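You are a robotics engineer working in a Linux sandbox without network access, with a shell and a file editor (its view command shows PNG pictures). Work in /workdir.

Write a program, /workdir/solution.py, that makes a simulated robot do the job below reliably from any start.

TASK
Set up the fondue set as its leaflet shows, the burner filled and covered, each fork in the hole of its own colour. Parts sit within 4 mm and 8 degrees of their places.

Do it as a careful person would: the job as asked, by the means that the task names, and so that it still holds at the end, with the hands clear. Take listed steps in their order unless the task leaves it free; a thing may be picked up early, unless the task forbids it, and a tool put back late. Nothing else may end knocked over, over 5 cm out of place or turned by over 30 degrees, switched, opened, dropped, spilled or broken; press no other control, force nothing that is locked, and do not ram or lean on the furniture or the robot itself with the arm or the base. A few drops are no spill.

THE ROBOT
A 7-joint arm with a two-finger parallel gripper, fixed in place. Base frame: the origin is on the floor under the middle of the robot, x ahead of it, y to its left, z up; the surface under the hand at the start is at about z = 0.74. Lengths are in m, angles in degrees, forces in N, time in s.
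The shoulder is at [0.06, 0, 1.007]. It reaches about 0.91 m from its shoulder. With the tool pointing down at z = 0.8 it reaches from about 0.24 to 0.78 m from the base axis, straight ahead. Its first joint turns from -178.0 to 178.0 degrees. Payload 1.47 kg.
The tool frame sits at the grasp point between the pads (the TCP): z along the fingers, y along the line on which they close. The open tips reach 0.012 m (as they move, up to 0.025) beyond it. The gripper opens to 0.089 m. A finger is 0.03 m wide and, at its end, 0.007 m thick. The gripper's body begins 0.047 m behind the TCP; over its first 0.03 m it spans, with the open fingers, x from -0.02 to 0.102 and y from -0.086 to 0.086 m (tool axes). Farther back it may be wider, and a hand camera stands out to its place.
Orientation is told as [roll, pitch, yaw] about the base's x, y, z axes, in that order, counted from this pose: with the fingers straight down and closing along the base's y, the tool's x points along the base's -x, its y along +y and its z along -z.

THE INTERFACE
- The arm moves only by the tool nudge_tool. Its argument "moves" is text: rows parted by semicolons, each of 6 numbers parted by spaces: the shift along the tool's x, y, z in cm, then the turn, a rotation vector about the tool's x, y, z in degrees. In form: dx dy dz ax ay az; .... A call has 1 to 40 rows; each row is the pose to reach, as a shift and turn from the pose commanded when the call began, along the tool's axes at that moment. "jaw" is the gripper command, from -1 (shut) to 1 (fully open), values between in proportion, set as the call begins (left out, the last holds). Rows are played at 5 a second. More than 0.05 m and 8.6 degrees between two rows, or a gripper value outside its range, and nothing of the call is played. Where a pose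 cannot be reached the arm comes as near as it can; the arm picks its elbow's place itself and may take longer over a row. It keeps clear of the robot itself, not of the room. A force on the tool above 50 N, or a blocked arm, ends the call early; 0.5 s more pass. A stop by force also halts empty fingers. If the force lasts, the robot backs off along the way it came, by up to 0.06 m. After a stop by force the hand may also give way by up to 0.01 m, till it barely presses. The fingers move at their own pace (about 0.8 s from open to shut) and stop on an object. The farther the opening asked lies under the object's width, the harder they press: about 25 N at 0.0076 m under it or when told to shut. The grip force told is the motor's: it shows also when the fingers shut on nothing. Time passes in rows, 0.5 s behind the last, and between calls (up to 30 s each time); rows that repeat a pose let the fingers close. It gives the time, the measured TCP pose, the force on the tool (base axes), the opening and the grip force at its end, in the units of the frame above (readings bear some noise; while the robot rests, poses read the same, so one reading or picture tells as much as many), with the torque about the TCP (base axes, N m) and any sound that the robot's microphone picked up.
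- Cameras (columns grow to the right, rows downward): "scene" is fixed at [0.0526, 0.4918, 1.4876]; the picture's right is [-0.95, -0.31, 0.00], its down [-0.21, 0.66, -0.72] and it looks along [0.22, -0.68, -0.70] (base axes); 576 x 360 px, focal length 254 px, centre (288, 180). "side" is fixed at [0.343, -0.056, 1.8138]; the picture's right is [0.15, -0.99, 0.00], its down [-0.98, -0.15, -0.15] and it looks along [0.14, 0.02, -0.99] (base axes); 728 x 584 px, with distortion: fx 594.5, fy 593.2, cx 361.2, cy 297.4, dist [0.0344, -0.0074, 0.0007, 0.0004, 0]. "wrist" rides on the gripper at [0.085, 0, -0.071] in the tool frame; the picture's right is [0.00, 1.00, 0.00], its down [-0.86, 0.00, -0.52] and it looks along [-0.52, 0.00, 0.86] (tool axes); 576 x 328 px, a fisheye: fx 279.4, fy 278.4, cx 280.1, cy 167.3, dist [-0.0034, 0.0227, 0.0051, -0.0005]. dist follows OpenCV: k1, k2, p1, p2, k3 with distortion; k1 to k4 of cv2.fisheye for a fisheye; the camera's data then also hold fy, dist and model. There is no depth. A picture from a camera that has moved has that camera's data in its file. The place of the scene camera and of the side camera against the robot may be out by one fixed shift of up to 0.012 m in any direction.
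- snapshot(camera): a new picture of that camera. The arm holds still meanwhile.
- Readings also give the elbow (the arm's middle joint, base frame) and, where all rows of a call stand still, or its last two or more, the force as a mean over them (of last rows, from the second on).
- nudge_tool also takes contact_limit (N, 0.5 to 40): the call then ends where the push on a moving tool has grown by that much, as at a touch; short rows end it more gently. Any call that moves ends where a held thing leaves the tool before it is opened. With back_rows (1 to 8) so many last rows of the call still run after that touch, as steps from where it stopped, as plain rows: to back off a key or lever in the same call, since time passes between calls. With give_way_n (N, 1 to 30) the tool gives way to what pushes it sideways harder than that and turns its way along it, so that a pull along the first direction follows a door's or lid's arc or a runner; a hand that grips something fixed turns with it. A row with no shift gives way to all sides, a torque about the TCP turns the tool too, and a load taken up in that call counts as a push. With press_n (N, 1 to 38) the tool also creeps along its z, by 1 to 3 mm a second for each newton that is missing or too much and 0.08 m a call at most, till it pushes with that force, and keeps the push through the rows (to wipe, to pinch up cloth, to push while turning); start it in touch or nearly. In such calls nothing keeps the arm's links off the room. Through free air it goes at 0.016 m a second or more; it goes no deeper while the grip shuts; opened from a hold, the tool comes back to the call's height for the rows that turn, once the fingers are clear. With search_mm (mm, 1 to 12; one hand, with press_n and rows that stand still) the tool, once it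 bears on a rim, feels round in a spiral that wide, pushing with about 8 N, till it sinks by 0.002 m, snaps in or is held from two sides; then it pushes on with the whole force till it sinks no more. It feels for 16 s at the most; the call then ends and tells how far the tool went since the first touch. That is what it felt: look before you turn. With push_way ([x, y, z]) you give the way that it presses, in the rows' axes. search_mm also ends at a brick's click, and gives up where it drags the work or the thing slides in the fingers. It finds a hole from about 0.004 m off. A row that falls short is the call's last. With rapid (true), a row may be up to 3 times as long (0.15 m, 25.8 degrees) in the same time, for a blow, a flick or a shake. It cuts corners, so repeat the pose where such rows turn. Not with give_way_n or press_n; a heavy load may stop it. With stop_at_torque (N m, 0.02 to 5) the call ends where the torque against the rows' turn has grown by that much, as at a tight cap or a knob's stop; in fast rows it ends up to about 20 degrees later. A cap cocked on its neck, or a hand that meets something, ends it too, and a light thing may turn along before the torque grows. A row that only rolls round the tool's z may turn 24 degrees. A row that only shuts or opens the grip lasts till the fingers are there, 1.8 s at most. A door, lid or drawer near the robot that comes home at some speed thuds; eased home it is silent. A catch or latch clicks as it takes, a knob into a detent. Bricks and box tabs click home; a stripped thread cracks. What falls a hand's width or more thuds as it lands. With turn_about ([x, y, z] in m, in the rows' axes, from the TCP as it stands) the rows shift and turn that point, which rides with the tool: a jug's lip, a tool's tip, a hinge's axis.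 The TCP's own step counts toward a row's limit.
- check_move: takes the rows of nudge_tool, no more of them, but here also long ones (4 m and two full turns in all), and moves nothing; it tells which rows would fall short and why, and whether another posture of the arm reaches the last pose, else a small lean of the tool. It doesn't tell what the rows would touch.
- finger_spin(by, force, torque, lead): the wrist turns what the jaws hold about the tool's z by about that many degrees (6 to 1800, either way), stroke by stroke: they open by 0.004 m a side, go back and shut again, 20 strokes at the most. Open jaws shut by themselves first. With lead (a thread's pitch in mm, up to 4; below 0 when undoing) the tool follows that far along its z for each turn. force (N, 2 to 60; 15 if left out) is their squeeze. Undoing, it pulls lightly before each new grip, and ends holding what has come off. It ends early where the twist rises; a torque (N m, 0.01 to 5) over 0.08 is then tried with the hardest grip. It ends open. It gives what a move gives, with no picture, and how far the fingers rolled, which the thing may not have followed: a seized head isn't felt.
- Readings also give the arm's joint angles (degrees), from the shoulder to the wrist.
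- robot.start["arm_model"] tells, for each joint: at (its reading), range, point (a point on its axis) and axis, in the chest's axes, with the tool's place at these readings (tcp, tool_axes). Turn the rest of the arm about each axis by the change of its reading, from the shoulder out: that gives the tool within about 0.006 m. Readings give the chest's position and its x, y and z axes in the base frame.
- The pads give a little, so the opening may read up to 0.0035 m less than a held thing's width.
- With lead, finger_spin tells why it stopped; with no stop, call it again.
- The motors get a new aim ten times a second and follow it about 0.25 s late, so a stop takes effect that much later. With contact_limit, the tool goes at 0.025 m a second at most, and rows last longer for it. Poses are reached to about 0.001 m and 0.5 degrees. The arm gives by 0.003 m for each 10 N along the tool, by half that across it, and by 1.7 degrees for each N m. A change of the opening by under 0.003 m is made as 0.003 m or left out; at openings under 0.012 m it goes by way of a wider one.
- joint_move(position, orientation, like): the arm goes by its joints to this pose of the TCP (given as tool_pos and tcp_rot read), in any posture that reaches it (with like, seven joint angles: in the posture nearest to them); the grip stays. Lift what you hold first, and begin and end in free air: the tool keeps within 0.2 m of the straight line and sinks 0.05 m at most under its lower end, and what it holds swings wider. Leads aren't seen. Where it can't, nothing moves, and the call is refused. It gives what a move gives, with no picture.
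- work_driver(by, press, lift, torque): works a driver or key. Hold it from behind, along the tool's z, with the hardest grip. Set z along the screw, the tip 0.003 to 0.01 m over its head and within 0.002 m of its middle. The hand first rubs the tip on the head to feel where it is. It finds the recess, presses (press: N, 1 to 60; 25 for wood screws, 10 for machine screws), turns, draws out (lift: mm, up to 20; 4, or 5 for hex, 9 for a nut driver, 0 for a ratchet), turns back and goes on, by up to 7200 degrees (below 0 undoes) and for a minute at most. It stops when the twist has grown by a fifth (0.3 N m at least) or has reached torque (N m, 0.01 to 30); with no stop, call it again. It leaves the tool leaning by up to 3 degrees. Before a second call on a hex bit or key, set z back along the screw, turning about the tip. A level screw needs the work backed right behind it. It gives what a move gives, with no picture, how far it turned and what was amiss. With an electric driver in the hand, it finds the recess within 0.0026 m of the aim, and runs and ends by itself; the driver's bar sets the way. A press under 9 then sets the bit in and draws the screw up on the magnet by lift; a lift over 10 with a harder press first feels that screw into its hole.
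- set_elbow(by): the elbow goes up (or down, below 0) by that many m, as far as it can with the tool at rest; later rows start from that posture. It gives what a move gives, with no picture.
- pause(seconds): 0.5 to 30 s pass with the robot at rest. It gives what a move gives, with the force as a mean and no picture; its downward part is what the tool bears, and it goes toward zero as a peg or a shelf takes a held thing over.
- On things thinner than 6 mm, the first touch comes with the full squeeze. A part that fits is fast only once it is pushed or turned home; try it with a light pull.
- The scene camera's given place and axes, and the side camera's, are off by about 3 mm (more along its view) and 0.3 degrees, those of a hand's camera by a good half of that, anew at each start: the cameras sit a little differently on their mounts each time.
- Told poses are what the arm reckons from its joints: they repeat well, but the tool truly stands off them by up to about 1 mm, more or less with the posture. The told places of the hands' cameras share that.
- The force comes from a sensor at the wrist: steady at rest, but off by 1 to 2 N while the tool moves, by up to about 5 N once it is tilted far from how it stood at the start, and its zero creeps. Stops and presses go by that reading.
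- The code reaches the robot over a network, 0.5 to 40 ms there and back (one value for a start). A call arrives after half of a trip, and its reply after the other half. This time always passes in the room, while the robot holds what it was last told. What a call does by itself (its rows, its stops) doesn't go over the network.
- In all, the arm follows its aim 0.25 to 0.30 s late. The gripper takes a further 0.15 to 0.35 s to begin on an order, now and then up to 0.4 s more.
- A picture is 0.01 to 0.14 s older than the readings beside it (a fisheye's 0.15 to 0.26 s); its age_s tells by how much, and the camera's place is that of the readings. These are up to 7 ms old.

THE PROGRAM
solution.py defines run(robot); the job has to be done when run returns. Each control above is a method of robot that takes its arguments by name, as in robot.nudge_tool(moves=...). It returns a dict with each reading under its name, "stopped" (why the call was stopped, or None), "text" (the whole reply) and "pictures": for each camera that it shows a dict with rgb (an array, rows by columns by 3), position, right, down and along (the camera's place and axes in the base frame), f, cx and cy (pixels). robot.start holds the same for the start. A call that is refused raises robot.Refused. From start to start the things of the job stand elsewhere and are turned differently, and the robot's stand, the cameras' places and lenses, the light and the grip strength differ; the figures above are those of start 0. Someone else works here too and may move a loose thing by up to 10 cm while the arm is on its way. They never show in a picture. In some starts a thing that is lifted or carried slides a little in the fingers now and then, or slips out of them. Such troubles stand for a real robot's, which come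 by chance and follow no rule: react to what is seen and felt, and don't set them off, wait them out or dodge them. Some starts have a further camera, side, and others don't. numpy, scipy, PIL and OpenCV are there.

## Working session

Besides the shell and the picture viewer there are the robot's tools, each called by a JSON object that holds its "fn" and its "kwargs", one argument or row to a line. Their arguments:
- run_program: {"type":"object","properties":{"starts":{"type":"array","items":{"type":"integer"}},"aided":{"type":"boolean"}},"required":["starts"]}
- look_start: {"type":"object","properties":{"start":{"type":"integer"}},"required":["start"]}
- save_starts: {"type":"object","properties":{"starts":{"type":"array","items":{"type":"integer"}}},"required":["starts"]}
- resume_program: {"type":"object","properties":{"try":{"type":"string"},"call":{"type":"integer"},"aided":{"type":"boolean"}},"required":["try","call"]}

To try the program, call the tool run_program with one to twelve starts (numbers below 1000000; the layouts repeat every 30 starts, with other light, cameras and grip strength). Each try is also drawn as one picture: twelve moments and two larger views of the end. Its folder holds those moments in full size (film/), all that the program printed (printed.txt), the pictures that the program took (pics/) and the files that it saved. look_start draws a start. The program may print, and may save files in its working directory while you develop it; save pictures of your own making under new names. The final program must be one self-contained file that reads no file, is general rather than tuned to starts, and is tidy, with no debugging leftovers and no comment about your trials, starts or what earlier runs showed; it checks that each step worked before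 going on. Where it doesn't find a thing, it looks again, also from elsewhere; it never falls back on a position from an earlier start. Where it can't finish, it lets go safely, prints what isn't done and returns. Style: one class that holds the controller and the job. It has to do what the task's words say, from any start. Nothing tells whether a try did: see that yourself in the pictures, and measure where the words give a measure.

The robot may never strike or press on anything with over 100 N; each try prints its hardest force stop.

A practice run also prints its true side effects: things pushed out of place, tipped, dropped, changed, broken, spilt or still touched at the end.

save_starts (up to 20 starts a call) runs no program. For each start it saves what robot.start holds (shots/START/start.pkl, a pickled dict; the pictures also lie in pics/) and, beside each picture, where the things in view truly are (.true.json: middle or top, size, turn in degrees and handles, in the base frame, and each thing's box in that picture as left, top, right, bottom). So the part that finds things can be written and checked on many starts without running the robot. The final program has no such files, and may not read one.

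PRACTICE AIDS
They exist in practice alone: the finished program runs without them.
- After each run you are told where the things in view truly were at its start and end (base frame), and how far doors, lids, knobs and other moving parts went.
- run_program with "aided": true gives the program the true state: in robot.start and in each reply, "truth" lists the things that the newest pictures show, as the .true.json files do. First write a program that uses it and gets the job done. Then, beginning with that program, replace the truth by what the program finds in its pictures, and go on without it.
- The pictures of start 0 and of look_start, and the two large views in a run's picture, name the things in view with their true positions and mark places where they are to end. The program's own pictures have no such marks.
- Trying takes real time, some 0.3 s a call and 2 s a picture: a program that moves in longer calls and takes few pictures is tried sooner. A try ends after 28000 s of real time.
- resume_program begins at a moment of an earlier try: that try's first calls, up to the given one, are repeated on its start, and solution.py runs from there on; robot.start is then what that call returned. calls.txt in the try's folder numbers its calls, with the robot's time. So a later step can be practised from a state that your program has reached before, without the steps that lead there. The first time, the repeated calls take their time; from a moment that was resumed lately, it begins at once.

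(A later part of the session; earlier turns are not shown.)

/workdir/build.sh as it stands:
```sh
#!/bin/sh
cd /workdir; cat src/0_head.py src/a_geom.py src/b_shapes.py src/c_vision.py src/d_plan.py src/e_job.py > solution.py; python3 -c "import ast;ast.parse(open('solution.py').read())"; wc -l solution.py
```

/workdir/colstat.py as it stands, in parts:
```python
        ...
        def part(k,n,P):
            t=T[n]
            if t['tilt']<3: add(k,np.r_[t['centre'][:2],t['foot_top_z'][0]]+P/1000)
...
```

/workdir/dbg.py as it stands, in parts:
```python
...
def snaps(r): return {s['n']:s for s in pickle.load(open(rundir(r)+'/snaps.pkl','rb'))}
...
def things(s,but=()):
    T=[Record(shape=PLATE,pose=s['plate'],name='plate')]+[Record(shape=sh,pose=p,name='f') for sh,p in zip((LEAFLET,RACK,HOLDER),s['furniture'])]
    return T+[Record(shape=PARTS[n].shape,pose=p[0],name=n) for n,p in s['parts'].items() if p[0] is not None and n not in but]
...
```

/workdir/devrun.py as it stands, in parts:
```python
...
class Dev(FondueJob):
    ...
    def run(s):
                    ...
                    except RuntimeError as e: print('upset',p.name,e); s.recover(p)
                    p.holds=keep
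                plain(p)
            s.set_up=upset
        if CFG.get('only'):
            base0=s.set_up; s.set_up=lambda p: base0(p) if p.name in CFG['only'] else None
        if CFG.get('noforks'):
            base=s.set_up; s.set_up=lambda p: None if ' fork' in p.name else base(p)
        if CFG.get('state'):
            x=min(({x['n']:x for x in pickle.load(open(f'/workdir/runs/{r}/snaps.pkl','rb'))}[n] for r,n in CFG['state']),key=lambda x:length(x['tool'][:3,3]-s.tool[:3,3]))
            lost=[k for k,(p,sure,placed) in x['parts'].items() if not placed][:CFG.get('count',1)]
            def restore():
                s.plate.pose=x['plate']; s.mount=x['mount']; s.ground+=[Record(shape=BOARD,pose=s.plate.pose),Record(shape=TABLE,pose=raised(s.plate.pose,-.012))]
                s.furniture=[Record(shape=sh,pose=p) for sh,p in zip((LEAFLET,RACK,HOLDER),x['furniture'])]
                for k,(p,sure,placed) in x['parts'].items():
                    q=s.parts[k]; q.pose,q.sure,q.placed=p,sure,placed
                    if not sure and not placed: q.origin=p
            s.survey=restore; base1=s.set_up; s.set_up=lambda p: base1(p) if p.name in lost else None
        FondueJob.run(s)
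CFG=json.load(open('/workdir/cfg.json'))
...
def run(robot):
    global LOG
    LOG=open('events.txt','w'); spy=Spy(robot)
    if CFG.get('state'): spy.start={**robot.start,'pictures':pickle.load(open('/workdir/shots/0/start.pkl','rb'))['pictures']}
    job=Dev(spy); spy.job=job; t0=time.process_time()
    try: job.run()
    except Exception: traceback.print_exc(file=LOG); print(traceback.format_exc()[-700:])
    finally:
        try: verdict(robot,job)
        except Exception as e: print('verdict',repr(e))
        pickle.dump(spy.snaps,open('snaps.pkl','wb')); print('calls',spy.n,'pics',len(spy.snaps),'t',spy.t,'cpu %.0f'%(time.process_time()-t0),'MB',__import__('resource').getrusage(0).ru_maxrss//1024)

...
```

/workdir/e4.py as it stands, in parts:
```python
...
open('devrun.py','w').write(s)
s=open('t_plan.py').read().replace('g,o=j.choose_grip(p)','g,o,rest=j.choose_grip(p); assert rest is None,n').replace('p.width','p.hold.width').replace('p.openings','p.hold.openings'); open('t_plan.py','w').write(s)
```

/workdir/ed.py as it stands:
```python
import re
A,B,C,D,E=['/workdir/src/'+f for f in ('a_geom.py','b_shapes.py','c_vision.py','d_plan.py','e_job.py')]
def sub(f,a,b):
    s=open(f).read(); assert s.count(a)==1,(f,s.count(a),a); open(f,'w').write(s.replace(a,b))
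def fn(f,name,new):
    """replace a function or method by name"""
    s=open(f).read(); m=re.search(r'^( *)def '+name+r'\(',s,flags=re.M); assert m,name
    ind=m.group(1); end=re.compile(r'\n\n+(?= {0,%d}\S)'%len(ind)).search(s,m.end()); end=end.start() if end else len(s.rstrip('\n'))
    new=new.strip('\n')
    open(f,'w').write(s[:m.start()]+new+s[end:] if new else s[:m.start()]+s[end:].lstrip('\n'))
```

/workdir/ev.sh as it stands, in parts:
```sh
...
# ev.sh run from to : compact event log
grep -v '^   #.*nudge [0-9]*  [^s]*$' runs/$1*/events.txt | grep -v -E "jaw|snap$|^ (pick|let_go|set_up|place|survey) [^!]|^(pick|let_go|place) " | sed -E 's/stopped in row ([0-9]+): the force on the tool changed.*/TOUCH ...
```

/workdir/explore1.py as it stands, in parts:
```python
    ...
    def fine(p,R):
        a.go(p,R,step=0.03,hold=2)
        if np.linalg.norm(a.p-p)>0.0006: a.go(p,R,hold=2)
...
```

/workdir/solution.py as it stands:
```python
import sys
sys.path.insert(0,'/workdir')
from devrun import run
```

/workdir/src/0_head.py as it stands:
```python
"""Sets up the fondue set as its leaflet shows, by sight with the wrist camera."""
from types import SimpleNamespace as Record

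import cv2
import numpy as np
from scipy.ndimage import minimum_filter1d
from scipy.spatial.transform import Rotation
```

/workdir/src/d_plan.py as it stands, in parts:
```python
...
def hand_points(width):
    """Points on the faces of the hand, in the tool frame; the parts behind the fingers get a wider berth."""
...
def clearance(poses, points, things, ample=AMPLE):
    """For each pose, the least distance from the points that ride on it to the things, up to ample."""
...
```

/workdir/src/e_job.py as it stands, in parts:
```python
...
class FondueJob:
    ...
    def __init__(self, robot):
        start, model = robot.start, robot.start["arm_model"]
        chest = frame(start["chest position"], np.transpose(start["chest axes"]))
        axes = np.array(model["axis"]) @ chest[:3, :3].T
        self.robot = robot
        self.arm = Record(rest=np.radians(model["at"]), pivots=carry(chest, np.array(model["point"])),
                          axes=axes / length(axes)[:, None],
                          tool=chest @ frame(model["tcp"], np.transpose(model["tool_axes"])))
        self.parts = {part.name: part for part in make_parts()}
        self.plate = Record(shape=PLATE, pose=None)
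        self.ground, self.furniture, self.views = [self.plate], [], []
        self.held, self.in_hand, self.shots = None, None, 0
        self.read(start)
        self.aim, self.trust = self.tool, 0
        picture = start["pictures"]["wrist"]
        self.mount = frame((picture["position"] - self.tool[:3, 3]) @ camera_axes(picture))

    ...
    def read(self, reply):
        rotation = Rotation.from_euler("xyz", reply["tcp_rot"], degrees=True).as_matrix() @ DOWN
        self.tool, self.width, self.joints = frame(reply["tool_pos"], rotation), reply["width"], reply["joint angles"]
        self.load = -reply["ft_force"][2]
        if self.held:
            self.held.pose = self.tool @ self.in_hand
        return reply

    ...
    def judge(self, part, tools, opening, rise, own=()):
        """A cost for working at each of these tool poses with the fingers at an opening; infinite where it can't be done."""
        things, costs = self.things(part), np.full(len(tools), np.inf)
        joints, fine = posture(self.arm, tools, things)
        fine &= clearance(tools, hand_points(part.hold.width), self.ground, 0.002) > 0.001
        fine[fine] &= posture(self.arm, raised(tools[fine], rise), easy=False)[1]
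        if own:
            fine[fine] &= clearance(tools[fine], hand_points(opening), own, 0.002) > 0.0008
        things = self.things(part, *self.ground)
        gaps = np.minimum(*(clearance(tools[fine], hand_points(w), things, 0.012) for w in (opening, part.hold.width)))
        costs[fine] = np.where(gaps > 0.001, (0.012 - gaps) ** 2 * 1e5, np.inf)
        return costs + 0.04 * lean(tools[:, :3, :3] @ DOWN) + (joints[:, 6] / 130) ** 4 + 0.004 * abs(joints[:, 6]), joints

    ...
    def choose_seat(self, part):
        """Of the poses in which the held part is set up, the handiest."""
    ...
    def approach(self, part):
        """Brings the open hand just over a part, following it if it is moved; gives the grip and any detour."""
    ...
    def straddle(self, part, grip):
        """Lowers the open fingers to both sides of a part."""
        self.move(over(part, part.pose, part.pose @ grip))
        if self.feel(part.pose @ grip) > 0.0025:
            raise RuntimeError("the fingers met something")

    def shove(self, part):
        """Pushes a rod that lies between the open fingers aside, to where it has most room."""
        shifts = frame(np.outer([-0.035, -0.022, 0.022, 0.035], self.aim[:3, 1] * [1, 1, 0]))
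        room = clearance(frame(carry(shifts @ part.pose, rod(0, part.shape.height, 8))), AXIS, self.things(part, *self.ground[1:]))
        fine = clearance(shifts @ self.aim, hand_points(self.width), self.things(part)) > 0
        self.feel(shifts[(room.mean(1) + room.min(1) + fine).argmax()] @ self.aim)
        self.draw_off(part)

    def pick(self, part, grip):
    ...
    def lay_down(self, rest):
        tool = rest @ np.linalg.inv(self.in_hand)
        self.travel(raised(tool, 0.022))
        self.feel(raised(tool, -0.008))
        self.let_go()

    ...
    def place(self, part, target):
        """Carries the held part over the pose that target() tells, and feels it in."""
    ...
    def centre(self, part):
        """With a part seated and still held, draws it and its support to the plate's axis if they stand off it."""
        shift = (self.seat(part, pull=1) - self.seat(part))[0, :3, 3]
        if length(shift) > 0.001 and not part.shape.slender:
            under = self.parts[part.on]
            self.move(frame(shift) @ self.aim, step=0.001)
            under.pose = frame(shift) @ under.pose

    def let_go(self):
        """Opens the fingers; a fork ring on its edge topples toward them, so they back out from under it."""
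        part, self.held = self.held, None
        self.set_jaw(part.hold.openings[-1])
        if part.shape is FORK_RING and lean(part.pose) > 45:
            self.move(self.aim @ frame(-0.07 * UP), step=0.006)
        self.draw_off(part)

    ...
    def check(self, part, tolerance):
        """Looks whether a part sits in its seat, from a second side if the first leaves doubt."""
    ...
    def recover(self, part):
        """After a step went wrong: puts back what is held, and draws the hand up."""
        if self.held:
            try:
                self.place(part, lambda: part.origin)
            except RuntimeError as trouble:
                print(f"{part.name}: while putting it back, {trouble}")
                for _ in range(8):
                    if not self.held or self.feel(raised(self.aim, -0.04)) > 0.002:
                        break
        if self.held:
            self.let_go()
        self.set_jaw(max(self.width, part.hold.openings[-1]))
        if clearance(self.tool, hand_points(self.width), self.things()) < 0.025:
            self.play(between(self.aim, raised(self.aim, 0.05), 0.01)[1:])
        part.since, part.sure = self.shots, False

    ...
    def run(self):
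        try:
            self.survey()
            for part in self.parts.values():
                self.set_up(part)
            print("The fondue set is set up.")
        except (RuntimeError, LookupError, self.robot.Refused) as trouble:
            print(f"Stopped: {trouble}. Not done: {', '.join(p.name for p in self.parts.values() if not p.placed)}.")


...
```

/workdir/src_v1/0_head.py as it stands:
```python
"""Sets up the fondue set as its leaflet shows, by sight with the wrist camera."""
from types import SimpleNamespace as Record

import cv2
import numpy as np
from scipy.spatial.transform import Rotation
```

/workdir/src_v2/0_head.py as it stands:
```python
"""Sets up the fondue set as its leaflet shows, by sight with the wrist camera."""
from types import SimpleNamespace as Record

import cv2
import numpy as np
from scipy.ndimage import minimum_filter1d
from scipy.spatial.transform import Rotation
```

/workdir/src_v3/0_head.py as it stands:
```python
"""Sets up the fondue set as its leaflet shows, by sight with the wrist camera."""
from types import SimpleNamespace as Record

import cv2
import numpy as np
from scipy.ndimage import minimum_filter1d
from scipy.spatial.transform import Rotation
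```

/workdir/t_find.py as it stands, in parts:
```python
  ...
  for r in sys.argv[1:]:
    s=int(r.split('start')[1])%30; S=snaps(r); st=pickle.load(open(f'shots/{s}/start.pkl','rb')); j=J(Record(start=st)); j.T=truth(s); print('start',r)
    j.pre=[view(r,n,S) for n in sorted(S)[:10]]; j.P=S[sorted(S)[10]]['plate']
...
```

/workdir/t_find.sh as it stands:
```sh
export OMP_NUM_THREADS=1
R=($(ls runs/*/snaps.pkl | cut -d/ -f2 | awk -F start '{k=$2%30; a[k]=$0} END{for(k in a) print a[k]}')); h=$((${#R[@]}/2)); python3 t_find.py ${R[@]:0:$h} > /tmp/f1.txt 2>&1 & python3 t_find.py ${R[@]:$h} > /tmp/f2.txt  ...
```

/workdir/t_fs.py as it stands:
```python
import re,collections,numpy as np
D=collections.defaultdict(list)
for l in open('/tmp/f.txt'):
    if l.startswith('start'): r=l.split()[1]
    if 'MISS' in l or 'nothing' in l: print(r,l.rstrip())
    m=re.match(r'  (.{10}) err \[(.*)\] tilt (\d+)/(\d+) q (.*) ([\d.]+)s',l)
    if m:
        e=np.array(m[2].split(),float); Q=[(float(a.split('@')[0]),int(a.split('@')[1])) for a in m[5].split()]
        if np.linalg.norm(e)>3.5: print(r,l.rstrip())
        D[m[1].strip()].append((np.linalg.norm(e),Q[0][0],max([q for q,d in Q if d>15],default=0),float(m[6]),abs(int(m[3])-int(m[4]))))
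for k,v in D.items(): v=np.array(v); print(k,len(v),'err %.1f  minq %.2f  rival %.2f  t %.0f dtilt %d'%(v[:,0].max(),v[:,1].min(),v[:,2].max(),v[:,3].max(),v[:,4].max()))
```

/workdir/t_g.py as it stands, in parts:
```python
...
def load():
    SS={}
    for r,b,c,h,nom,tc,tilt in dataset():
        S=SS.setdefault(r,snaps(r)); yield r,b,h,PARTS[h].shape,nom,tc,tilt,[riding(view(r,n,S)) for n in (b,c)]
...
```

{"fn": "resume_program", "kwargs": {
  "try": "031_start46",
  "call": 272,
  "aided": true
}}

```text
start 46: the program crashed; ended at 492 s after 0 calls; force stops 0; side effects: none; picture: runs/035_start46/film.png
truly, at the start (base frame, m): burner cup middle [0.477, -0.042, 0.764], turned -15.0 degrees; fuel gel insert middle [0.654, -0.222, 0.767], turned -104.0 degrees; brass burner collar middle [0.506, -0.207, 0.764], turned 95.0 degrees; snuffer middle [0.74, -0.194, 0.764], turned 31.0 degrees; iron leg middle [0.48, 0.375, 0.805], turned -90.0 degrees; iron leg middle [0.48, 0.325, 0.805], turned -90.0 degrees; iron leg middle [0.48, 0.275, 0.805], turned -90.0 degrees; iron pot ring middle [0.59, 0.31, 0.758], turned -90.0 degrees; fondue pot middle [0.702, 0.388, 0.785], turned -90.0 degrees; fork ring middle [0.704, 0.22, 0.765], turned -90.0 degrees; red fondue fork middle [0.73, -0.07, 0.821], turned -90.0 degrees; yellow fondue fork middle [0.68, -0.115, 0.821], turned -90.0 degrees; green fondue fork middle [0.68, -0.025, 0.821], turned -90.0 degrees; blue fondue fork middle [0.73, -0.115, 0.821], turned -90.0 degrees; white fondue fork middle [0.68, -0.07, 0.821], turned -90.0 degrees; purple fondue fork middle [0.73, -0.025, 0.821], turned -90.0 degrees
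truly, at the end (base frame, m): burner cup middle [0.551, 0.11, 0.773], turned -30.0 degrees; fuel gel insert middle [0.551, 0.111, 0.78], turned -104.0 degrees; brass burner collar middle [0.55, 0.11, 0.79], turned 106.0 degrees; snuffer middle [0.55, 0.11, 0.809], turned 43.0 degrees; iron leg middle [0.48, 0.375, 0.805], turned -90.0 degrees; iron leg middle [0.48, 0.325, 0.805], turned -90.0 degrees; iron leg middle [0.591, 0.147, 0.811], turned -113.0 degrees; iron pot ring middle [0.59, 0.31, 0.758], turned -90.0 degrees; fondue pot middle [0.702, 0.388, 0.785], turned -90.0 degrees; fork ring middle [0.704, 0.22, 0.765], turned -90.0 degrees; red fondue fork middle [0.73, -0.07, 0.821], turned -90.0 degrees; yellow fondue fork middle [0.68, -0.115, 0.821], turned -90.0 degrees; green fondue fork middle [0.68, -0.025, 0.821], turned -90.0 degrees; blue fondue fork middle [0.73, -0.115, 0.821], turned -90.0 degrees; white fondue fork middle [0.68, -0.07, 0.821], turned -90.0 degrees; purple fondue fork middle [0.73, -0.025, 0.821], turned -90.0 degrees
Traceback (most recent call last):
  File "/workdir/devrun.py", line 158, in run
    job=Dev(spy); spy.job=job; t0=time.process_time()
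  File "/workdir/src/e_job.py", line 39, in __init__
    picture = start["pictures"]["wrist"]
              ~~~~~~~~~~~~~~~~~^^^^^^^^^
KeyError: 'wrist'
```

{"fn": "resume_program", "kwargs": {
  "try": "031_start54",
  "call": 565,
  "aided": true
}}

```text
start 54: the program crashed; ended at 1162 s after 0 calls; force stops 0; side effects: none; picture: runs/036_start54/film.png
truly, at the start (base frame, m): burner cup middle [0.626, -0.076, 0.764], turned -139.0 degrees; fuel gel insert middle [0.595, 0.036, 0.767], turned -2.0 degrees; brass burner collar middle [0.489, -0.092, 0.764], turned 108.0 degrees; snuffer middle [0.743, -0.064, 0.764], turned 103.0 degrees; iron leg middle [0.48, 0.475, 0.805], turned -90.0 degrees; iron leg middle [0.48, 0.425, 0.805], turned -90.0 degrees; iron leg middle [0.48, 0.375, 0.805], turned -90.0 degrees; iron pot ring middle [0.59, 0.41, 0.758], turned -90.0 degrees; fondue pot middle [0.702, 0.488, 0.785], turned -90.0 degrees; fork ring middle [0.704, 0.32, 0.765], turned -90.0 degrees; red fondue fork middle [0.73, 0.03, 0.821], turned -90.0 degrees; yellow fondue fork middle [0.68, -0.015, 0.821], turned -90.0 degrees; green fondue fork middle [0.68, 0.075, 0.821], turned -90.0 degrees; blue fondue fork middle [0.73, -0.015, 0.821], turned -90.0 degrees; white fondue fork middle [0.68, 0.03, 0.821], turned -90.0 degrees; purple fondue fork middle [0.73, 0.075, 0.821], turned -90.0 degrees
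truly, at the end (base frame, m): burner cup middle [0.55, 0.21, 0.773], turned -139.0 degrees; fuel gel insert middle [0.551, 0.21, 0.78], turned 55.0 degrees; brass burner collar middle [0.55, 0.211, 0.79], turned 100.0 degrees; snuffer middle [0.549, 0.211, 0.809], turned 58.0 degrees; iron leg middle [0.515, 0.271, 0.812], turned -150.0 degrees; iron leg middle [0.515, 0.15, 0.812], turned -171.0 degrees; iron leg middle [0.62, 0.211, 0.812], turned -150.0 degrees; iron pot ring middle [0.561, 0.21, 0.857], turned -90.0 degrees; fondue pot middle [0.552, 0.21, 0.889], turned -90.0 degrees; fork ring middle [0.683, 0.345, 0.765], turned -48.0 degrees; red fondue fork middle [0.73, 0.03, 0.821], turned -90.0 degrees; yellow fondue fork middle [0.68, -0.015, 0.821], turned -90.0 degrees; green fondue fork middle [0.68, 0.075, 0.821], turned -90.0 degrees; blue fondue fork middle [0.73, -0.015, 0.821], turned -90.0 degrees; white fondue fork middle [0.68, 0.03, 0.821], turned -90.0 degrees; purple fondue fork middle [0.73, 0.075, 0.821], turned -90.0 degrees
Traceback (most recent call last):
  File "/workdir/devrun.py", line 158, in run
    job=Dev(spy); spy.job=job; t0=time.process_time()
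  File "/workdir/src/e_job.py", line 39, in __init__
    picture = start["pictures"]["wrist"]
              ~~~~~~~~~~~~~~~~~^^^^^^^^^
KeyError: 'wrist'
```

```bash
cd /workdir && python3 - <<'E'
s=open('devrun.py').read()
assert "    if CFG.get('state'):\n        pass\n" in s
s=s.replace("    if CFG.get('state'):\n        pass\n","    if CFG.get('state'): spy.start={**robot.start,'pictures':pickle.load(open('/workdir/shots/0/start.pkl','rb'))['pictures']}\n")
open('devrun.py','w').write(s)
E
cat cfg.json; grep -n "CFG.get('state')" devrun.py | cut -c1-120
```

```text
{"state":[["031_start54",566],["031_start49",301],["031_start55",393],["031_start46",273]]}
117:        if CFG.get('state'):
156:    if CFG.get('state'): spy.start={**robot.start,'pictures':pickle.load(open('/workdir/shots/0/start.pkl','rb'))['p
```

{"fn": "resume_program", "kwargs": {
  "try": "031_start49",
  "call": 300,
  "aided": true
}}

```text
start 49: the program ran to its end; ended at 717 s after 108 calls; force stops 0; side effects: none; picture: runs/037_start49/film.png
truly, at the start (base frame, m): burner cup middle [0.592, -0.191, 0.764], turned 177.0 degrees; fuel gel insert middle [0.697, 0.115, 0.767], turned 90.0 degrees; brass burner collar middle [0.58, -0.04, 0.764], turned -90.0 degrees; snuffer middle [0.472, -0.189, 0.764], turned 20.0 degrees; iron leg middle [0.48, 0.375, 0.805], turned -90.0 degrees; iron leg middle [0.48, 0.325, 0.805], turned -90.0 degrees; iron leg middle [0.48, 0.275, 0.805], turned -90.0 degrees; iron pot ring middle [0.59, 0.31, 0.758], turned -90.0 degrees; fondue pot middle [0.702, 0.388, 0.785], turned -90.0 degrees; fork ring middle [0.704, 0.22, 0.765], turned -90.0 degrees; red fondue fork middle [0.73, -0.07, 0.821], turned -90.0 degrees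; yellow fondue fork middle [0.68, -0.115, 0.821], turned -90.0 degrees; green fondue fork middle [0.68, -0.025, 0.821], turned -90.0 degrees; blue fondue fork middle [0.73, -0.115, 0.821], turned -90.0 degrees; white fondue fork middle [0.68, -0.07, 0.821], turned -90.0 degrees; purple fondue fork middle [0.73, -0.025, 0.821], turned -90.0 degrees
truly, at the end (base frame, m): burner cup middle [0.55, 0.111, 0.773], turned 179.0 degrees; brass burner collar middle [0.549, 0.11, 0.79], turned -99.0 degrees; snuffer middle [0.549, 0.11, 0.809], turned 21.0 degrees; iron leg middle [0.48, 0.375, 0.805], turned -90.0 degrees; iron leg middle [0.514, 0.05, 0.812], turned 104.0 degrees; iron leg middle [0.62, 0.111, 0.812], turned -146.0 degrees; iron pot ring middle [0.59, 0.31, 0.758], turned -90.0 degrees; fondue pot middle [0.702, 0.388, 0.785], turned -90.0 degrees; fork ring middle [0.704, 0.22, 0.765], turned -90.0 degrees; red fondue fork middle [0.73, -0.07, 0.821], turned -90.0 degrees; yellow fondue fork middle [0.68, -0.115, 0.821], turned -90.0 degrees; green fondue fork middle [0.68, -0.025, 0.821], turned -90.0 degrees; blue fondue fork middle [0.73, -0.115, 0.821], turned -90.0 degrees; white fondue fork middle [0.68, -0.07, 0.821], turned -90.0 degrees; purple fondue fork middle [0.73, -0.025, 0.821], turned -90.0 degrees; fondue stand foot middle [0.55, 0.11, 0.762], turned -90.0 degrees
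leg 2: the fingers met something
leg 2: the fingers met something
The fondue set is set up.
worst 1.2 fuel gel?; leg 2 [-1.  1.  0.] t180 y0
calls 106 pics 26 t 717.3 cpu 41 MB 259
```

```bash
cd /workdir && grep -E "choose_grip|contact|feel|shove|!!|inspect|approach leg . \[|lay_down" runs/037_start49/events.txt | sed -E 's/ +/ /g; s/stopped in row ([0-9]+): the force on the tool changed.*/TOUCH \1/' | cut -c1-150
```

```text
 inspect leg 2 [465.2 162.9 761.4] l90 h-128 ERR [ 0.2 -0.1 1.4] tilt 90 yaw 143 5.9s
 choose_grip leg 2 [465.2 162.9 761.4] l90 h-128 ERR [ 0.2 -0.1 1.4] tilt 90 yaw 143 pitch 70 open 27 0.2s
 approach leg 2 [465.4 162.8 761.4] l90 h-128 ERR [ 0.4 -0.2 1.4] tilt 90 yaw 143 9.5s
 #21 t559 nudge 15 {'contact_limit': 4} [476.7 177.4 792.3] [ 0.2 -20. -127.6] w26.8 F [ 0. -0.2 0.2] J3 50 J7 -0 
 feel left 0.4 0.0s
shove leg 2 ...
 #22 t564 nudge 22 {'contact_limit': 4} [459. 191.4 792.1] [ 0.3 -19.9 -127.6] w27.2 F [ 0.7 -0.7 1.1] J3 51 J7 2 
 feel left 0.6 0.0s
 shove leg 2 [465.4 162.8 761.4] l90 h-128 ERR [ 0.4 -0.2 1.4] tilt 90 yaw 143 0.0s
 inspect leg 2 [457.6 168.2 759.6] l90 h-113 ERR [-0.4 0.2 -0.4] tilt 90 yaw 157 6.5s
 choose_grip leg 2 [457.6 168.2 759.6] l90 h-113 ERR [-0.4 0.2 -0.4] tilt 90 yaw 157 pitch 70 open 37 0.3s
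 approach leg 2 [457.2 166.4 759.6] l90 h-113 ERR [-0.8 -1.6 -0.4] tilt 90 yaw 157 10.1s
 #45 t605 nudge 23 {'contact_limit': 4} [463.5 181.4 787.7] [ 0.2 -19.9 -113.2] w36.9 F [-0.4 0.2 0.3] J3 58 J7 -5 TOUCH 20
 feel left 5.9 0.0s
 inspect leg 2 [457.6 167.9 759.7] l90 h-112 ERR [-0.4 -0.1 -0.3] tilt 90 yaw 157 6.6s
 choose_grip leg 2 [457.6 167.9 759.7] l90 h-113 ERR [-0.4 -0.1 -0.3] tilt 90 yaw 157 pitch 70 open 37 0.3s
 approach leg 2 [457.2 166.4 759.7] l90 h-113 ERR [-0.8 -1.6 -0.3] tilt 90 yaw 157 10.3s
 #67 t646 nudge 23 {'contact_limit': 4} [463.7 181.1 787.9] [ 0. -19.9 -113.4] w36.9 F [-0.5 0.2 0.1] J3 135 J7 -46 TOUCH 20
 feel left 5.9 0.0s
 inspect leg 2 [457.8 168.1 760.4] l90 h-113 ERR [-0.2 0.1 0.4] tilt 90 yaw 157 6.4s
 choose_grip leg 2 [457.8 168.1 760.4] l90 h-113 ERR [-0.2 0.1 0.4] tilt 90 yaw 157 pitch 70 open 37 0.3s
 approach leg 2 [457.4 168.5 760.4] l90 h-113 ERR [-0.6 0.5 0.4] tilt 90 yaw 157 10.1s
 #90 t693 nudge 23 {'contact_limit': 4} [469. 195.5 782.6] [ 0.1 20. 67.2] w36.9 F [-0.1 0.1 -0.1] J3 126 J7 127 
 feel left 0.4 0.0s
 #100 t710 nudge 24 {'contact_limit': 4} [504. 30.1 841.9] [ 0.1 -70.2 59.9] w16.3 F [-1.2 0.9 -0.4] J3 120 J7 26 TOUCH 20
 feel left 7.6 0.0s
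```

{"fn": "resume_program", "kwargs": {
  "try": "031_start55",
  "call": 392,
  "aided": true
}}

```text
start 55: the program ran to its end; ended at 833 s after 65 calls; force stops 0; side effects: none; picture: runs/038_start55/film.png
truly, at the start (base frame, m): burner cup middle [0.436, -0.395, 0.761], turned -135.0 degrees; fuel gel insert middle [0.609, -0.27, 0.767], turned 13.0 degrees; brass burner collar middle [0.751, -0.413, 0.764], turned 92.0 degrees; snuffer middle [0.62, -0.373, 0.764], turned 70.0 degrees; iron leg middle [0.48, 0.175, 0.805], turned -90.0 degrees; iron leg middle [0.48, 0.125, 0.805], turned -90.0 degrees; iron leg middle [0.48, 0.075, 0.805], turned -90.0 degrees; iron pot ring middle [0.59, 0.11, 0.758], turned -90.0 degrees; fondue pot middle [0.613, 0.286, 0.783], turned 173.0 degrees; fork ring middle [0.704, 0.02, 0.765], turned -90.0 degrees; red fondue fork middle [0.73, -0.27, 0.821], turned -90.0 degrees; yellow fondue fork middle [0.68, -0.315, 0.821], turned -90.0 degrees; green fondue fork middle [0.68, -0.225, 0.821], turned -90.0 degrees; blue fondue fork middle [0.73, -0.315, 0.821], turned -90.0 degrees; white fondue fork middle [0.68, -0.27, 0.821], turned -90.0 degrees; purple fondue fork middle [0.73, -0.225, 0.821], turned -90.0 degrees
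truly, at the end (base frame, m): brass burner collar middle [0.549, -0.089, 0.79], turned 106.0 degrees; snuffer middle [0.549, -0.089, 0.809], turned 90.0 degrees; iron leg middle [0.515, -0.028, 0.812], turned -30.0 degrees; iron leg middle [0.515, -0.149, 0.812], turned -132.0 degrees; iron leg middle [0.619, -0.089, 0.812], turned -106.0 degrees; iron pot ring middle [0.59, 0.11, 0.758], turned -90.0 degrees; fondue pot middle [0.616, 0.291, 0.782], turned 174.0 degrees; fork ring middle [0.704, 0.02, 0.765], turned -90.0 degrees; red fondue fork middle [0.729, -0.269, 0.821], turned -76.0 degrees; yellow fondue fork middle [0.679, -0.314, 0.821], turned -82.0 degrees; green fondue fork middle [0.679, -0.224, 0.821], turned -86.0 degrees; blue fondue fork middle [0.73, -0.314, 0.821], turned -90.0 degrees; white fondue fork middle [0.68, -0.269, 0.821], turned -89.0 degrees; purple fondue fork middle [0.729, -0.224, 0.821], turned -78.0 degrees; fondue stand foot middle [0.55, -0.089, 0.762], turned -90.0 degrees; fondue parts board middle [0.604, -0.089, 0.782], turned -90.0 degrees
The fondue set is set up.
worst 1.1 burner cup?; fuel gel?; leg 3 [0. 0. 0.] t180 y0
calls 63 pics 14 t 833.0 cpu 23 MB 251
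```

{"fn": "resume_program", "kwargs": {
  "try": "031_start46",
  "call": 272,
  "aided": true
}}

```text
start 46: the program ran to its end; ended at 556 s after 39 calls; force stops 0; side effects: none; picture: runs/039_start46/film.png
truly, at the start (base frame, m): burner cup middle [0.477, -0.042, 0.764], turned -15.0 degrees; fuel gel insert middle [0.654, -0.222, 0.767], turned -104.0 degrees; brass burner collar middle [0.506, -0.207, 0.764], turned 95.0 degrees; snuffer middle [0.74, -0.194, 0.764], turned 31.0 degrees; iron leg middle [0.48, 0.375, 0.805], turned -90.0 degrees; iron leg middle [0.48, 0.325, 0.805], turned -90.0 degrees; iron leg middle [0.48, 0.275, 0.805], turned -90.0 degrees; iron pot ring middle [0.59, 0.31, 0.758], turned -90.0 degrees; fondue pot middle [0.702, 0.388, 0.785], turned -90.0 degrees; fork ring middle [0.704, 0.22, 0.765], turned -90.0 degrees; red fondue fork middle [0.73, -0.07, 0.821], turned -90.0 degrees; yellow fondue fork middle [0.68, -0.115, 0.821], turned -90.0 degrees; green fondue fork middle [0.68, -0.025, 0.821], turned -90.0 degrees; blue fondue fork middle [0.73, -0.115, 0.821], turned -90.0 degrees; white fondue fork middle [0.68, -0.07, 0.821], turned -90.0 degrees; purple fondue fork middle [0.73, -0.025, 0.821], turned -90.0 degrees
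truly, at the end (base frame, m): burner cup middle [0.551, 0.11, 0.773], turned -30.0 degrees; brass burner collar middle [0.55, 0.11, 0.79], turned 106.0 degrees; snuffer middle [0.55, 0.11, 0.809], turned 43.0 degrees; iron leg middle [0.48, 0.375, 0.805], turned -90.0 degrees; iron leg middle [0.48, 0.325, 0.805], turned -90.0 degrees; iron leg middle [0.619, 0.111, 0.812], turned -144.0 degrees; iron pot ring middle [0.59, 0.31, 0.758], turned -90.0 degrees; fondue pot middle [0.702, 0.388, 0.785], turned -90.0 degrees; fork ring middle [0.704, 0.22, 0.765], turned -90.0 degrees; red fondue fork middle [0.73, -0.07, 0.821], turned -90.0 degrees; yellow fondue fork middle [0.68, -0.115, 0.821], turned -90.0 degrees; green fondue fork middle [0.68, -0.025, 0.821], turned -90.0 degrees; blue fondue fork middle [0.73, -0.115, 0.821], turned -90.0 degrees; white fondue fork middle [0.68, -0.07, 0.821], turned -90.0 degrees; purple fondue fork middle [0.73, -0.025, 0.821], turned -90.0 degrees; fondue parts board middle [0.605, 0.11, 0.782], turned -90.0 degrees
The fondue set is set up.
worst 1.5 fuel gel?
calls 37 pics 8 t 556.0 cpu 11 MB 198
```

{"fn": "resume_program", "kwargs": {
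  "try": "031_start54",
  "call": 565,
  "aided": true
}}

```text
start 54: the program ran to its end; ended at 1336 s after 75 calls; force stops 0; side effects: none; picture: runs/040_start54/film.png
truly, at the start (base frame, m): burner cup middle [0.626, -0.076, 0.764], turned -139.0 degrees; fuel gel insert middle [0.595, 0.036, 0.767], turned -2.0 degrees; brass burner collar middle [0.489, -0.092, 0.764], turned 108.0 degrees; snuffer middle [0.743, -0.064, 0.764], turned 103.0 degrees; iron leg middle [0.48, 0.475, 0.805], turned -90.0 degrees; iron leg middle [0.48, 0.425, 0.805], turned -90.0 degrees; iron leg middle [0.48, 0.375, 0.805], turned -90.0 degrees; iron pot ring middle [0.59, 0.41, 0.758], turned -90.0 degrees; fondue pot middle [0.702, 0.488, 0.785], turned -90.0 degrees; fork ring middle [0.704, 0.32, 0.765], turned -90.0 degrees; red fondue fork middle [0.73, 0.03, 0.821], turned -90.0 degrees; yellow fondue fork middle [0.68, -0.015, 0.821], turned -90.0 degrees; green fondue fork middle [0.68, 0.075, 0.821], turned -90.0 degrees; blue fondue fork middle [0.73, -0.015, 0.821], turned -90.0 degrees; white fondue fork middle [0.68, 0.03, 0.821], turned -90.0 degrees; purple fondue fork middle [0.73, 0.075, 0.821], turned -90.0 degrees
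truly, at the end (base frame, m): brass burner collar middle [0.55, 0.211, 0.79], turned 100.0 degrees; iron leg middle [0.515, 0.271, 0.812], turned -150.0 degrees; iron leg middle [0.515, 0.15, 0.812], turned -171.0 degrees; iron leg middle [0.62, 0.21, 0.812], turned -150.0 degrees; iron pot ring middle [0.561, 0.21, 0.857], turned -90.0 degrees; fondue pot middle [0.552, 0.21, 0.889], turned -90.0 degrees; fork ring middle [0.55, 0.21, 0.929], turned -90.0 degrees; red fondue fork middle [0.73, 0.03, 0.821], turned -90.0 degrees; yellow fondue fork middle [0.68, -0.015, 0.821], turned -90.0 degrees; green fondue fork middle [0.68, 0.075, 0.821], turned -90.0 degrees; blue fondue fork middle [0.73, -0.015, 0.821], turned -90.0 degrees; white fondue fork middle [0.68, 0.03, 0.821], turned -90.0 degrees; purple fondue fork middle [0.73, 0.075, 0.821], turned -90.0 degrees; fondue stand foot middle [0.55, 0.21, 0.762], turned -90.0 degrees; fondue parts board middle [0.605, 0.21, 0.782], turned -90.0 degrees; fondue set leaflet middle [0.891, 0.28, 0.873], turned -87.0 degrees
The fondue set is set up.
worst 2.0 burner cup?; fuel gel?; snuffer?
calls 73 pics 15 t 1336.1 cpu 62 MB 258
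```

```bash
cd /workdir && export OMP_NUM_THREADS=1 && python3 - <<'E'
from ed import *
sub(E,'''        fine &= clearance(tools, hand_points(part.hold.width), self.ground, 0.002) > 0.001
''','''        hand = np.vstack([hand_points(opening), hand_points(part.hold.width)])
        fine[fine] &= clearance(tools[fine], hand, self.ground, 0.002) > 0.001
''')
sub(E,'''        things = self.things(part, *self.ground)
        gaps = np.minimum(*(clearance(tools[fine], hand_points(w), things, 0.012) for w in (opening, part.hold.width)))
''','''        gaps = clearance(tools[fine], hand, self.things(part, *self.ground), 0.012)
''')
E
python3 - <<'E'
from dbg import *
S=snaps('031_start55'); last={}
for n in sorted(S):
    for t in S[n]['truth']:
        if 'fondue fork' in t['name'] or 'board' in t['name']:
            k=(t['yaw'],tuple(t['centre']))
            if t['name'] in last and last[t['name']][1]!=k: print(last[t['name']][0],'->',n,t['name'][:14],k)
            last[t['name']]=(n,k)
E
grep -n -E "stopped|thud|TEST|!!" runs/031_start55/events.txt | grep -v contact_limit | head -20 | sed -E 's/ +/ /g' | cut -c1-170
```

```text
126 -> 135 green fondue f (-86.0, (0.68, -0.225, 0.821))
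320 -> 333 green fondue f (-86.0, (0.68, -0.226, 0.821))
382 -> 393 red fondue for (-76.0, (0.729, -0.269, 0.821))
382 -> 393 yellow fondue  (-84.0, (0.678, -0.313, 0.823))
382 -> 393 green fondue f (-86.0, (0.679, -0.224, 0.821))
382 -> 393 blue fondue fo (-90.0, (0.73, -0.314, 0.821))
382 -> 393 white fondue f (-89.0, (0.68, -0.269, 0.821))
382 -> 393 purple fondue  (-78.0, (0.729, -0.224, 0.821))
74: TEST DROP 0.82
75: place !! drop 0.8 []
170: #104 t192 nudge 6 {'jaw': 0.281} [ 571. -127.4 849.6] [ -0.2 -10. 32.1] w57.1 F [ 0. 0.3 -0.2] J3 -23 J7 116 heard: thud
171: TEST DROP 0.28
172: place !! drop 0.3 []
257: TEST DROP 0.00
258: place !! drop 0.0 []
355: TEST DROP 0.00
356: place !! drop 0.0 []
442: TEST DROP 0.15
443: place !! drop 0.2 []
528: TEST DROP 0.95
529: place !! drop 0.9 []
624: TEST DROP 0.00
625: place !! drop 0.0 []
650: choose_grip !! there is no room to grip it []
651: pick !! there is no room to grip it []
675: choose_grip !! there is no room to grip it []
676: pick !! there is no room to grip it []
700: choose_grip !! there is no room to grip it []
```

```bash
cd /workdir && sed -n 612,634p runs/031_start55/events.txt | sed -E 's/ +/ /g' | cut -c1-150
```

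```text
 #381 t694 nudge 2 [479.4 174.5 891.7] [ 0.2 0. -165. ] w37.3 F [ 0.1 -0.2 -0.1] J3 24 J7 9 
 #382 snap
 look_around leg 3 [479.9 174.5 804.9] l0 h0 ERR [-0.1 -0.5 -0.1] tilt 0 yaw -90 e0.74 e0.78 0.47 e0.54 0.3s
 #383 t696 nudge 1 [479.4 174.5 891.7] [ 0.2 0. -165. ] w37.3 F [ 0.1 -0.1 -0.2] J3 24 J7 9 
 #384 t704 nudge 39 {'contact_limit': 4} [480.2 174.3 841.7] [ -0.2 -0.1 -165. ] w37.3 F [ 0.1 -0.3 -0.3] J3 24 J7 11 
 feel left 0.5 0.0s
 #385 t706 nudge 3 {'jaw': -1.0} [480.2 174.3 841.8] [ -0.2 0. -165. ] w16.5 F [ 0.3 -0.4 -0.2] J3 24 J7 11 
 #386 t707 nudge 3 [480.1 174.4 857.5] [ -0.2 -0.1 -165. ] w16.5 F [ 0.1 -0.2 -1.6] J3 24 J7 10 
 pick leg 3 [480. 174.5 821. ] l0 h-0 ERR [ 0. -0.5 16. ] tilt 0 yaw -90 1.6s
place leg 3 ...
 #387 t708 nudge 2 [480.1 174.4 881.7] [ -0.2 -0.1 -165. ] w16.5 F [ 0. -0.3 -1.8] J3 24 J7 9 
 #388 t710 nudge 6 {'jaw': -0.263} [495.1 83.6 877.3] [ 0. 0. -178.1] w32.7 F [ 0.1 -0.2 -0.5] J3 18 J7 10 
 TEST DROP 0.00
 place !! drop 0.0 []
recover leg 3 ...
 #389 t711 nudge 3 {'jaw': -0.265} [494.9 83.5 877.8] [ 0. 0. -178.1] w32.7 F [ 0.1 -0.2 -0.3] J3 18 J7 10 
 #390 t713 nudge 6 [495.4 83.1 927.8] [ 0. 0.1 -178.1] w32.7 F [ 0. -0.4 -0.4] J3 18 J7 8 
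 recover leg 3 [495.1 83.6 840.8] l0 h-13 ERR [ 15.1 -91.4 35.8] tilt 0 yaw -90 0.0s
pick leg 3 ...
 #391 t714 nudge 5 [ 510.1 83. 1031.4] [ 0. 0.5 -179.9] w32.7 F [ 0.1 -0.2 -0.5] J3 17 J7 9 
 #392 t715 nudge 2 [ 510.2 83.2 1031.2] [ 0. 0.4 -179.8] w32.7 F [-0.1 -0.2 -0.3] J3 17 J7 9 
 #393 snap
 find leg 3 [543.5 199. 759.4] l90 h-145 ERR [-1.5 1. -1.6] tilt 90 yaw -55 True 0.62 0.62 0.26 0.31 0.28 0.32 0.02 0.12 0.28 3.7s
```

```bash
cd /workdir && export OMP_NUM_THREADS=1 && python3 - <<'E'
from ed import *
fn(E,'set_up','''    def attempt(self, part, tolerance):
        """Sets a part up, or only brings it to where it can be gripped for that."""
        grip, rest = self.approach(part)
        self.straddle(part, grip)
        if not part.hold.tilts:
            self.shove(part)
        elif rest is not None:
            self.pick(part, grip)
            self.lay_down(rest)
        else:
            self.pick(part, grip)
            self.place(part, lambda: self.choose_seat(part))
            self.centre(part)
            self.let_go()
            self.check(part, tolerance)

    def set_up(self, part):
        """Tries a part until it is seen in its place; after a trouble, another side of it is preferred for the grip."""
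        for count in range(12):
            try:
                self.attempt(part, 0.0027 if count < 3 else 0.0036)
            except self.troubles as trouble:
                print(f"{part.name}: {trouble}")
                part.hold.costs += 2 * (part.hold.grips[:, :3, 1] @ part.closing > 0.9)
                try:
                    self.recover(part)
                except self.troubles:
                    self.recover(part)
            if part.placed:
                return
        raise RuntimeError(f"{part.name}: it could not be set up")''')
sub(E,"except (RuntimeError, LookupError, self.robot.Refused) as trouble:","except (LookupError, *self.troubles) as trouble:")
sub(E,"            except RuntimeError as trouble:\n                print(f\"{part.name}: while","            except self.troubles as trouble:\n                print(f\"{part.name}: while")
sub(E,"        self.robot = robot\n","        self.robot, self.troubles = robot, (RuntimeError, ValueError, robot.Refused)\n")
s=open('t_plan.py').read().replace("Record(start=st)","Record(start=st,Refused=KeyError)"); open('t_plan.py','w').write(s)
s=open('t_find.py').read().replace("Record(start=st)","Record(start=st,Refused=KeyError)"); open('t_find.py','w').write(s)
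s=open('t_find.sh').read().replace("ls runs/*/snaps.pkl","ls runs/0[012]*/snaps.pkl runs/03[01]*/snaps.pkl"); open('t_find.sh','w').write(s)
E
echo '{}' > cfg.json; (bash t_find.sh > /tmp/find_out.txt 2>&1; python3 t_plan.py $(seq 0 14) > /tmp/p1.txt 2>&1 & python3 t_plan.py $(seq 15 29) > /tmp/p2.txt 2>&1; wait; cat /tmp/find_out.txt | tail -30; grep -c . /tmp/p1.txt /tmp/p2.txt; grep -o -E "^[0-9]+ |\*\*[^*]*\*\*|Error.*" /tmp/p1.txt /tmp/p2.txt -h | tr '\n' ' ')
```

```text
Still running in the background as job /tmp/bash_jobs.1000/3499756dc843 (pid 28891).
```

```bash
cd /workdir; J=/tmp/bash_jobs.1000/3499756dc843; cat $J/rc $J/stdout 2>/dev/null | cut -c1-200; grep -c start /tmp/f1.txt /tmp/f2.txt; pgrep -fa "t_find|t_plan" | cut -c1-60
```

```text
0
blue fork 27 err 1.8  minq 0.53  rival 0.00  t 1 dtilt 0
white fork 54 err 1.7  minq 0.32  rival 0.32  t 4 dtilt 0
green fork 27 err 2.2  minq 0.52  rival 0.00  t 1 dtilt 0
purple for 27 err 1.8  minq 0.50  rival 0.00  t 1 dtilt 0
yellow for 48 err 1.8  minq 0.43  rival 0.07  t 1 dtilt 0
red fork 27 err 1.8  minq 0.54  rival 0.15  t 1 dtilt 0
leg 1 27 err 1.4  minq 0.55  rival 0.62  t 5 dtilt 0
leg 2 27 err 1.6  minq 0.50  rival 0.59  t 5 dtilt 0
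leg 3 27 err 1.8  minq 0.51  rival 0.37  t 5 dtilt 0
pot 27 err 2.7  minq 0.44  rival 0.20  t 10 dtilt 2
fork ring 27 err 2.0  minq 0.57  rival 0.11  t 19 dtilt 0
pot ring 27 err 1.8  minq 0.60  rival 0.35  t 7 dtilt 0
fuel gel 27 err 2.6  minq 0.56  rival 0.00  t 2 dtilt 0
collar 27 err 2.0  minq 0.55  rival 0.13  t 4 dtilt 1
snuffer 27 err 2.2  minq 0.50  rival 0.39  t 7 dtilt 3
burner cup 27 err 2.5  minq 0.46  rival 0.35  t 7 dtilt 2
/tmp/p1.txt:15
/tmp/p2.txt:15
0  1  2  3  4  5  6  7  8  9  10  11  12  13  14  15  16  17  18  19  20  21  22  23  24  25  26  27  28  29  
/tmp/f1.txt:13
/tmp/f2.txt:14
```

```bash
cd /workdir && cat t_fs.py; grep -E "white fork" /tmp/f.txt | awk 'NR%2==0' | sed -E 's/ +/ /g; s/white fork err //; s/tilt [0-9/]+ //' | cut -c1-52 | paste - - | head -14; grep -E "yellow" /tmp/f.txt | grep -c MISS
```

```text
import re,collections,numpy as np
D=collections.defaultdict(list)
for l in open('/tmp/f.txt'):
    if l.startswith('start'): r=l.split()[1]
    if 'MISS' in l or 'nothing' in l: print(r,l.rstrip())
    m=re.match(r'  (.{10}) err \[(.*)\] tilt (\d+)/(\d+) q (.*) ([\d.]+)s',l)
    if m:
        e=np.array(m[2].split(),float); Q=[(float(a.split('@')[0]),int(a.split('@')[1])) for a in m[5].split()]
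        if np.linalg.norm(e)>3.5: print(r,l.rstrip())
        D[m[1].strip()].append((np.linalg.norm(e),Q[0][0],max([q for q,d in Q if d>15],default=0),float(m[6]),abs(int(m[3])-int(m[4]))))
for k,v in D.items(): v=np.array(v); print(k,len(v),'err %.1f  minq %.2f  rival %.2f  t %.0f dtilt %d'%(v[:,0].max(),v[:,1].min(),v[:,2].max(),v[:,3].max(),v[:,4].max()))
 [-0.4 -0.3 -0.6] q 0.51@0 0.25@66 0.23@58 0.16@182 	 [ 0.5 -0.6 -0.1] q 0.47@0 0.16@416 0.16@59 0.15@186
 [-0.1 1.3 -0.8] q 0.46@0 0.18@58 0.17@59 0.08@182 0	 [-0.2 0.1 -0.5] q 0.50@0 0.16@184 0.16@184 0.15@432
 [-0.3 0.4 -0.8] q 0.53@0 0.18@59 0.17@186 0.13@188 	 [ 0.5 1. -0.6] q 0.56@0 0.26@207 0.24@206 0.23@193 
 [-0.2 -0.1 -0.7] q 0.54@0 0.19@183 0.13@523 0.07@18	 [-0.1 0.4 -0.7] q 0.55@0 0.26@66 0.23@58 0.16@183 0
 [-0.2 -0.4 -0.7] q 0.52@0 0.22@59 0.21@58 0.13@188 	 [-0.9 0.4 -0.8] q 0.48@0 0.21@59 0.18@59 0.15@417 0
 [-0.9 -0.2 -0.9] q 0.54@0 0.28@66 0.23@58 0.16@182 	 [-0.1 -0.6 -0.6] q 0.53@0 0.25@59 0.15@182 0.15@109
 [-0.6 -0.5 -0.6] q 0.52@0 0.32@67 0.21@63 0.18@184 	 [-1. -1.1 -0.9] q 0.57@0 0.30@66 0.24@59 0.23@58 0.
 [-0.6 0.9 -0.9] q 0.54@0 0.32@67 0.29@49 0.23@66 0.	 [-0.4 -0.3 -0.8] q 0.52@0 0.22@59 0.16@400 0.16@59 
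 [ 0.2 -0.2 -0.4] q 0.56@0 0.24@60 0.18@447 0.16@183	 [-0.1 -0.3 -0.4] q 0.49@0 0.17@510 0.14@426 0.11@91
 [-0.3 -0.1 -0.8] q 0.53@0 0.31@50 0.23@183 0.21@59 	 [ 0.9 0.8 -0.3] q 0.47@0 0.28@67 0.25@60 0.17@58 0.
 [-1. -0.5 -0.9] q 0.59@0 0.32@50 0.21@59 0.16@184 0	 [ 1.5 0.5 -0.3] q 0.50@0 0.28@66 0.24@58 0.16@182 0
 [ 0.5 0.7 -0.4] q 0.54@0 0.21@58 0.18@184 0.17@185 	 [-0.2 0. -0.5] q 0.46@0 0.12@73 0.07@190 0.06@180 0
 [-0.5 -0.6 -0.9] q 0.53@0 0.31@67 0.23@58 0.13@180 	 [-0.2 0.6 -0.6] q 0.54@0 0.23@63 0.22@165 0.16@183 
 [-1.2 -0.4 -0.6] q 0.52@0 0.31@49 0.21@187 0.17@216	
21
```

```bash
cd /workdir && rm -rf src_v4 && cp -r src src_v4 && ./build.sh && ls runs/029_start100 | head -20; python3 -m pyflakes solution.py 2>&1 | head; awk 'length>125' solution.py | wc -l; awk 'length>120' solution.py | wc -l
```

```text
1529 solution.py
calls.txt
film
film.png
pics
printed.txt
solution.py
python3.13: No module named pyflakes
5
25
```

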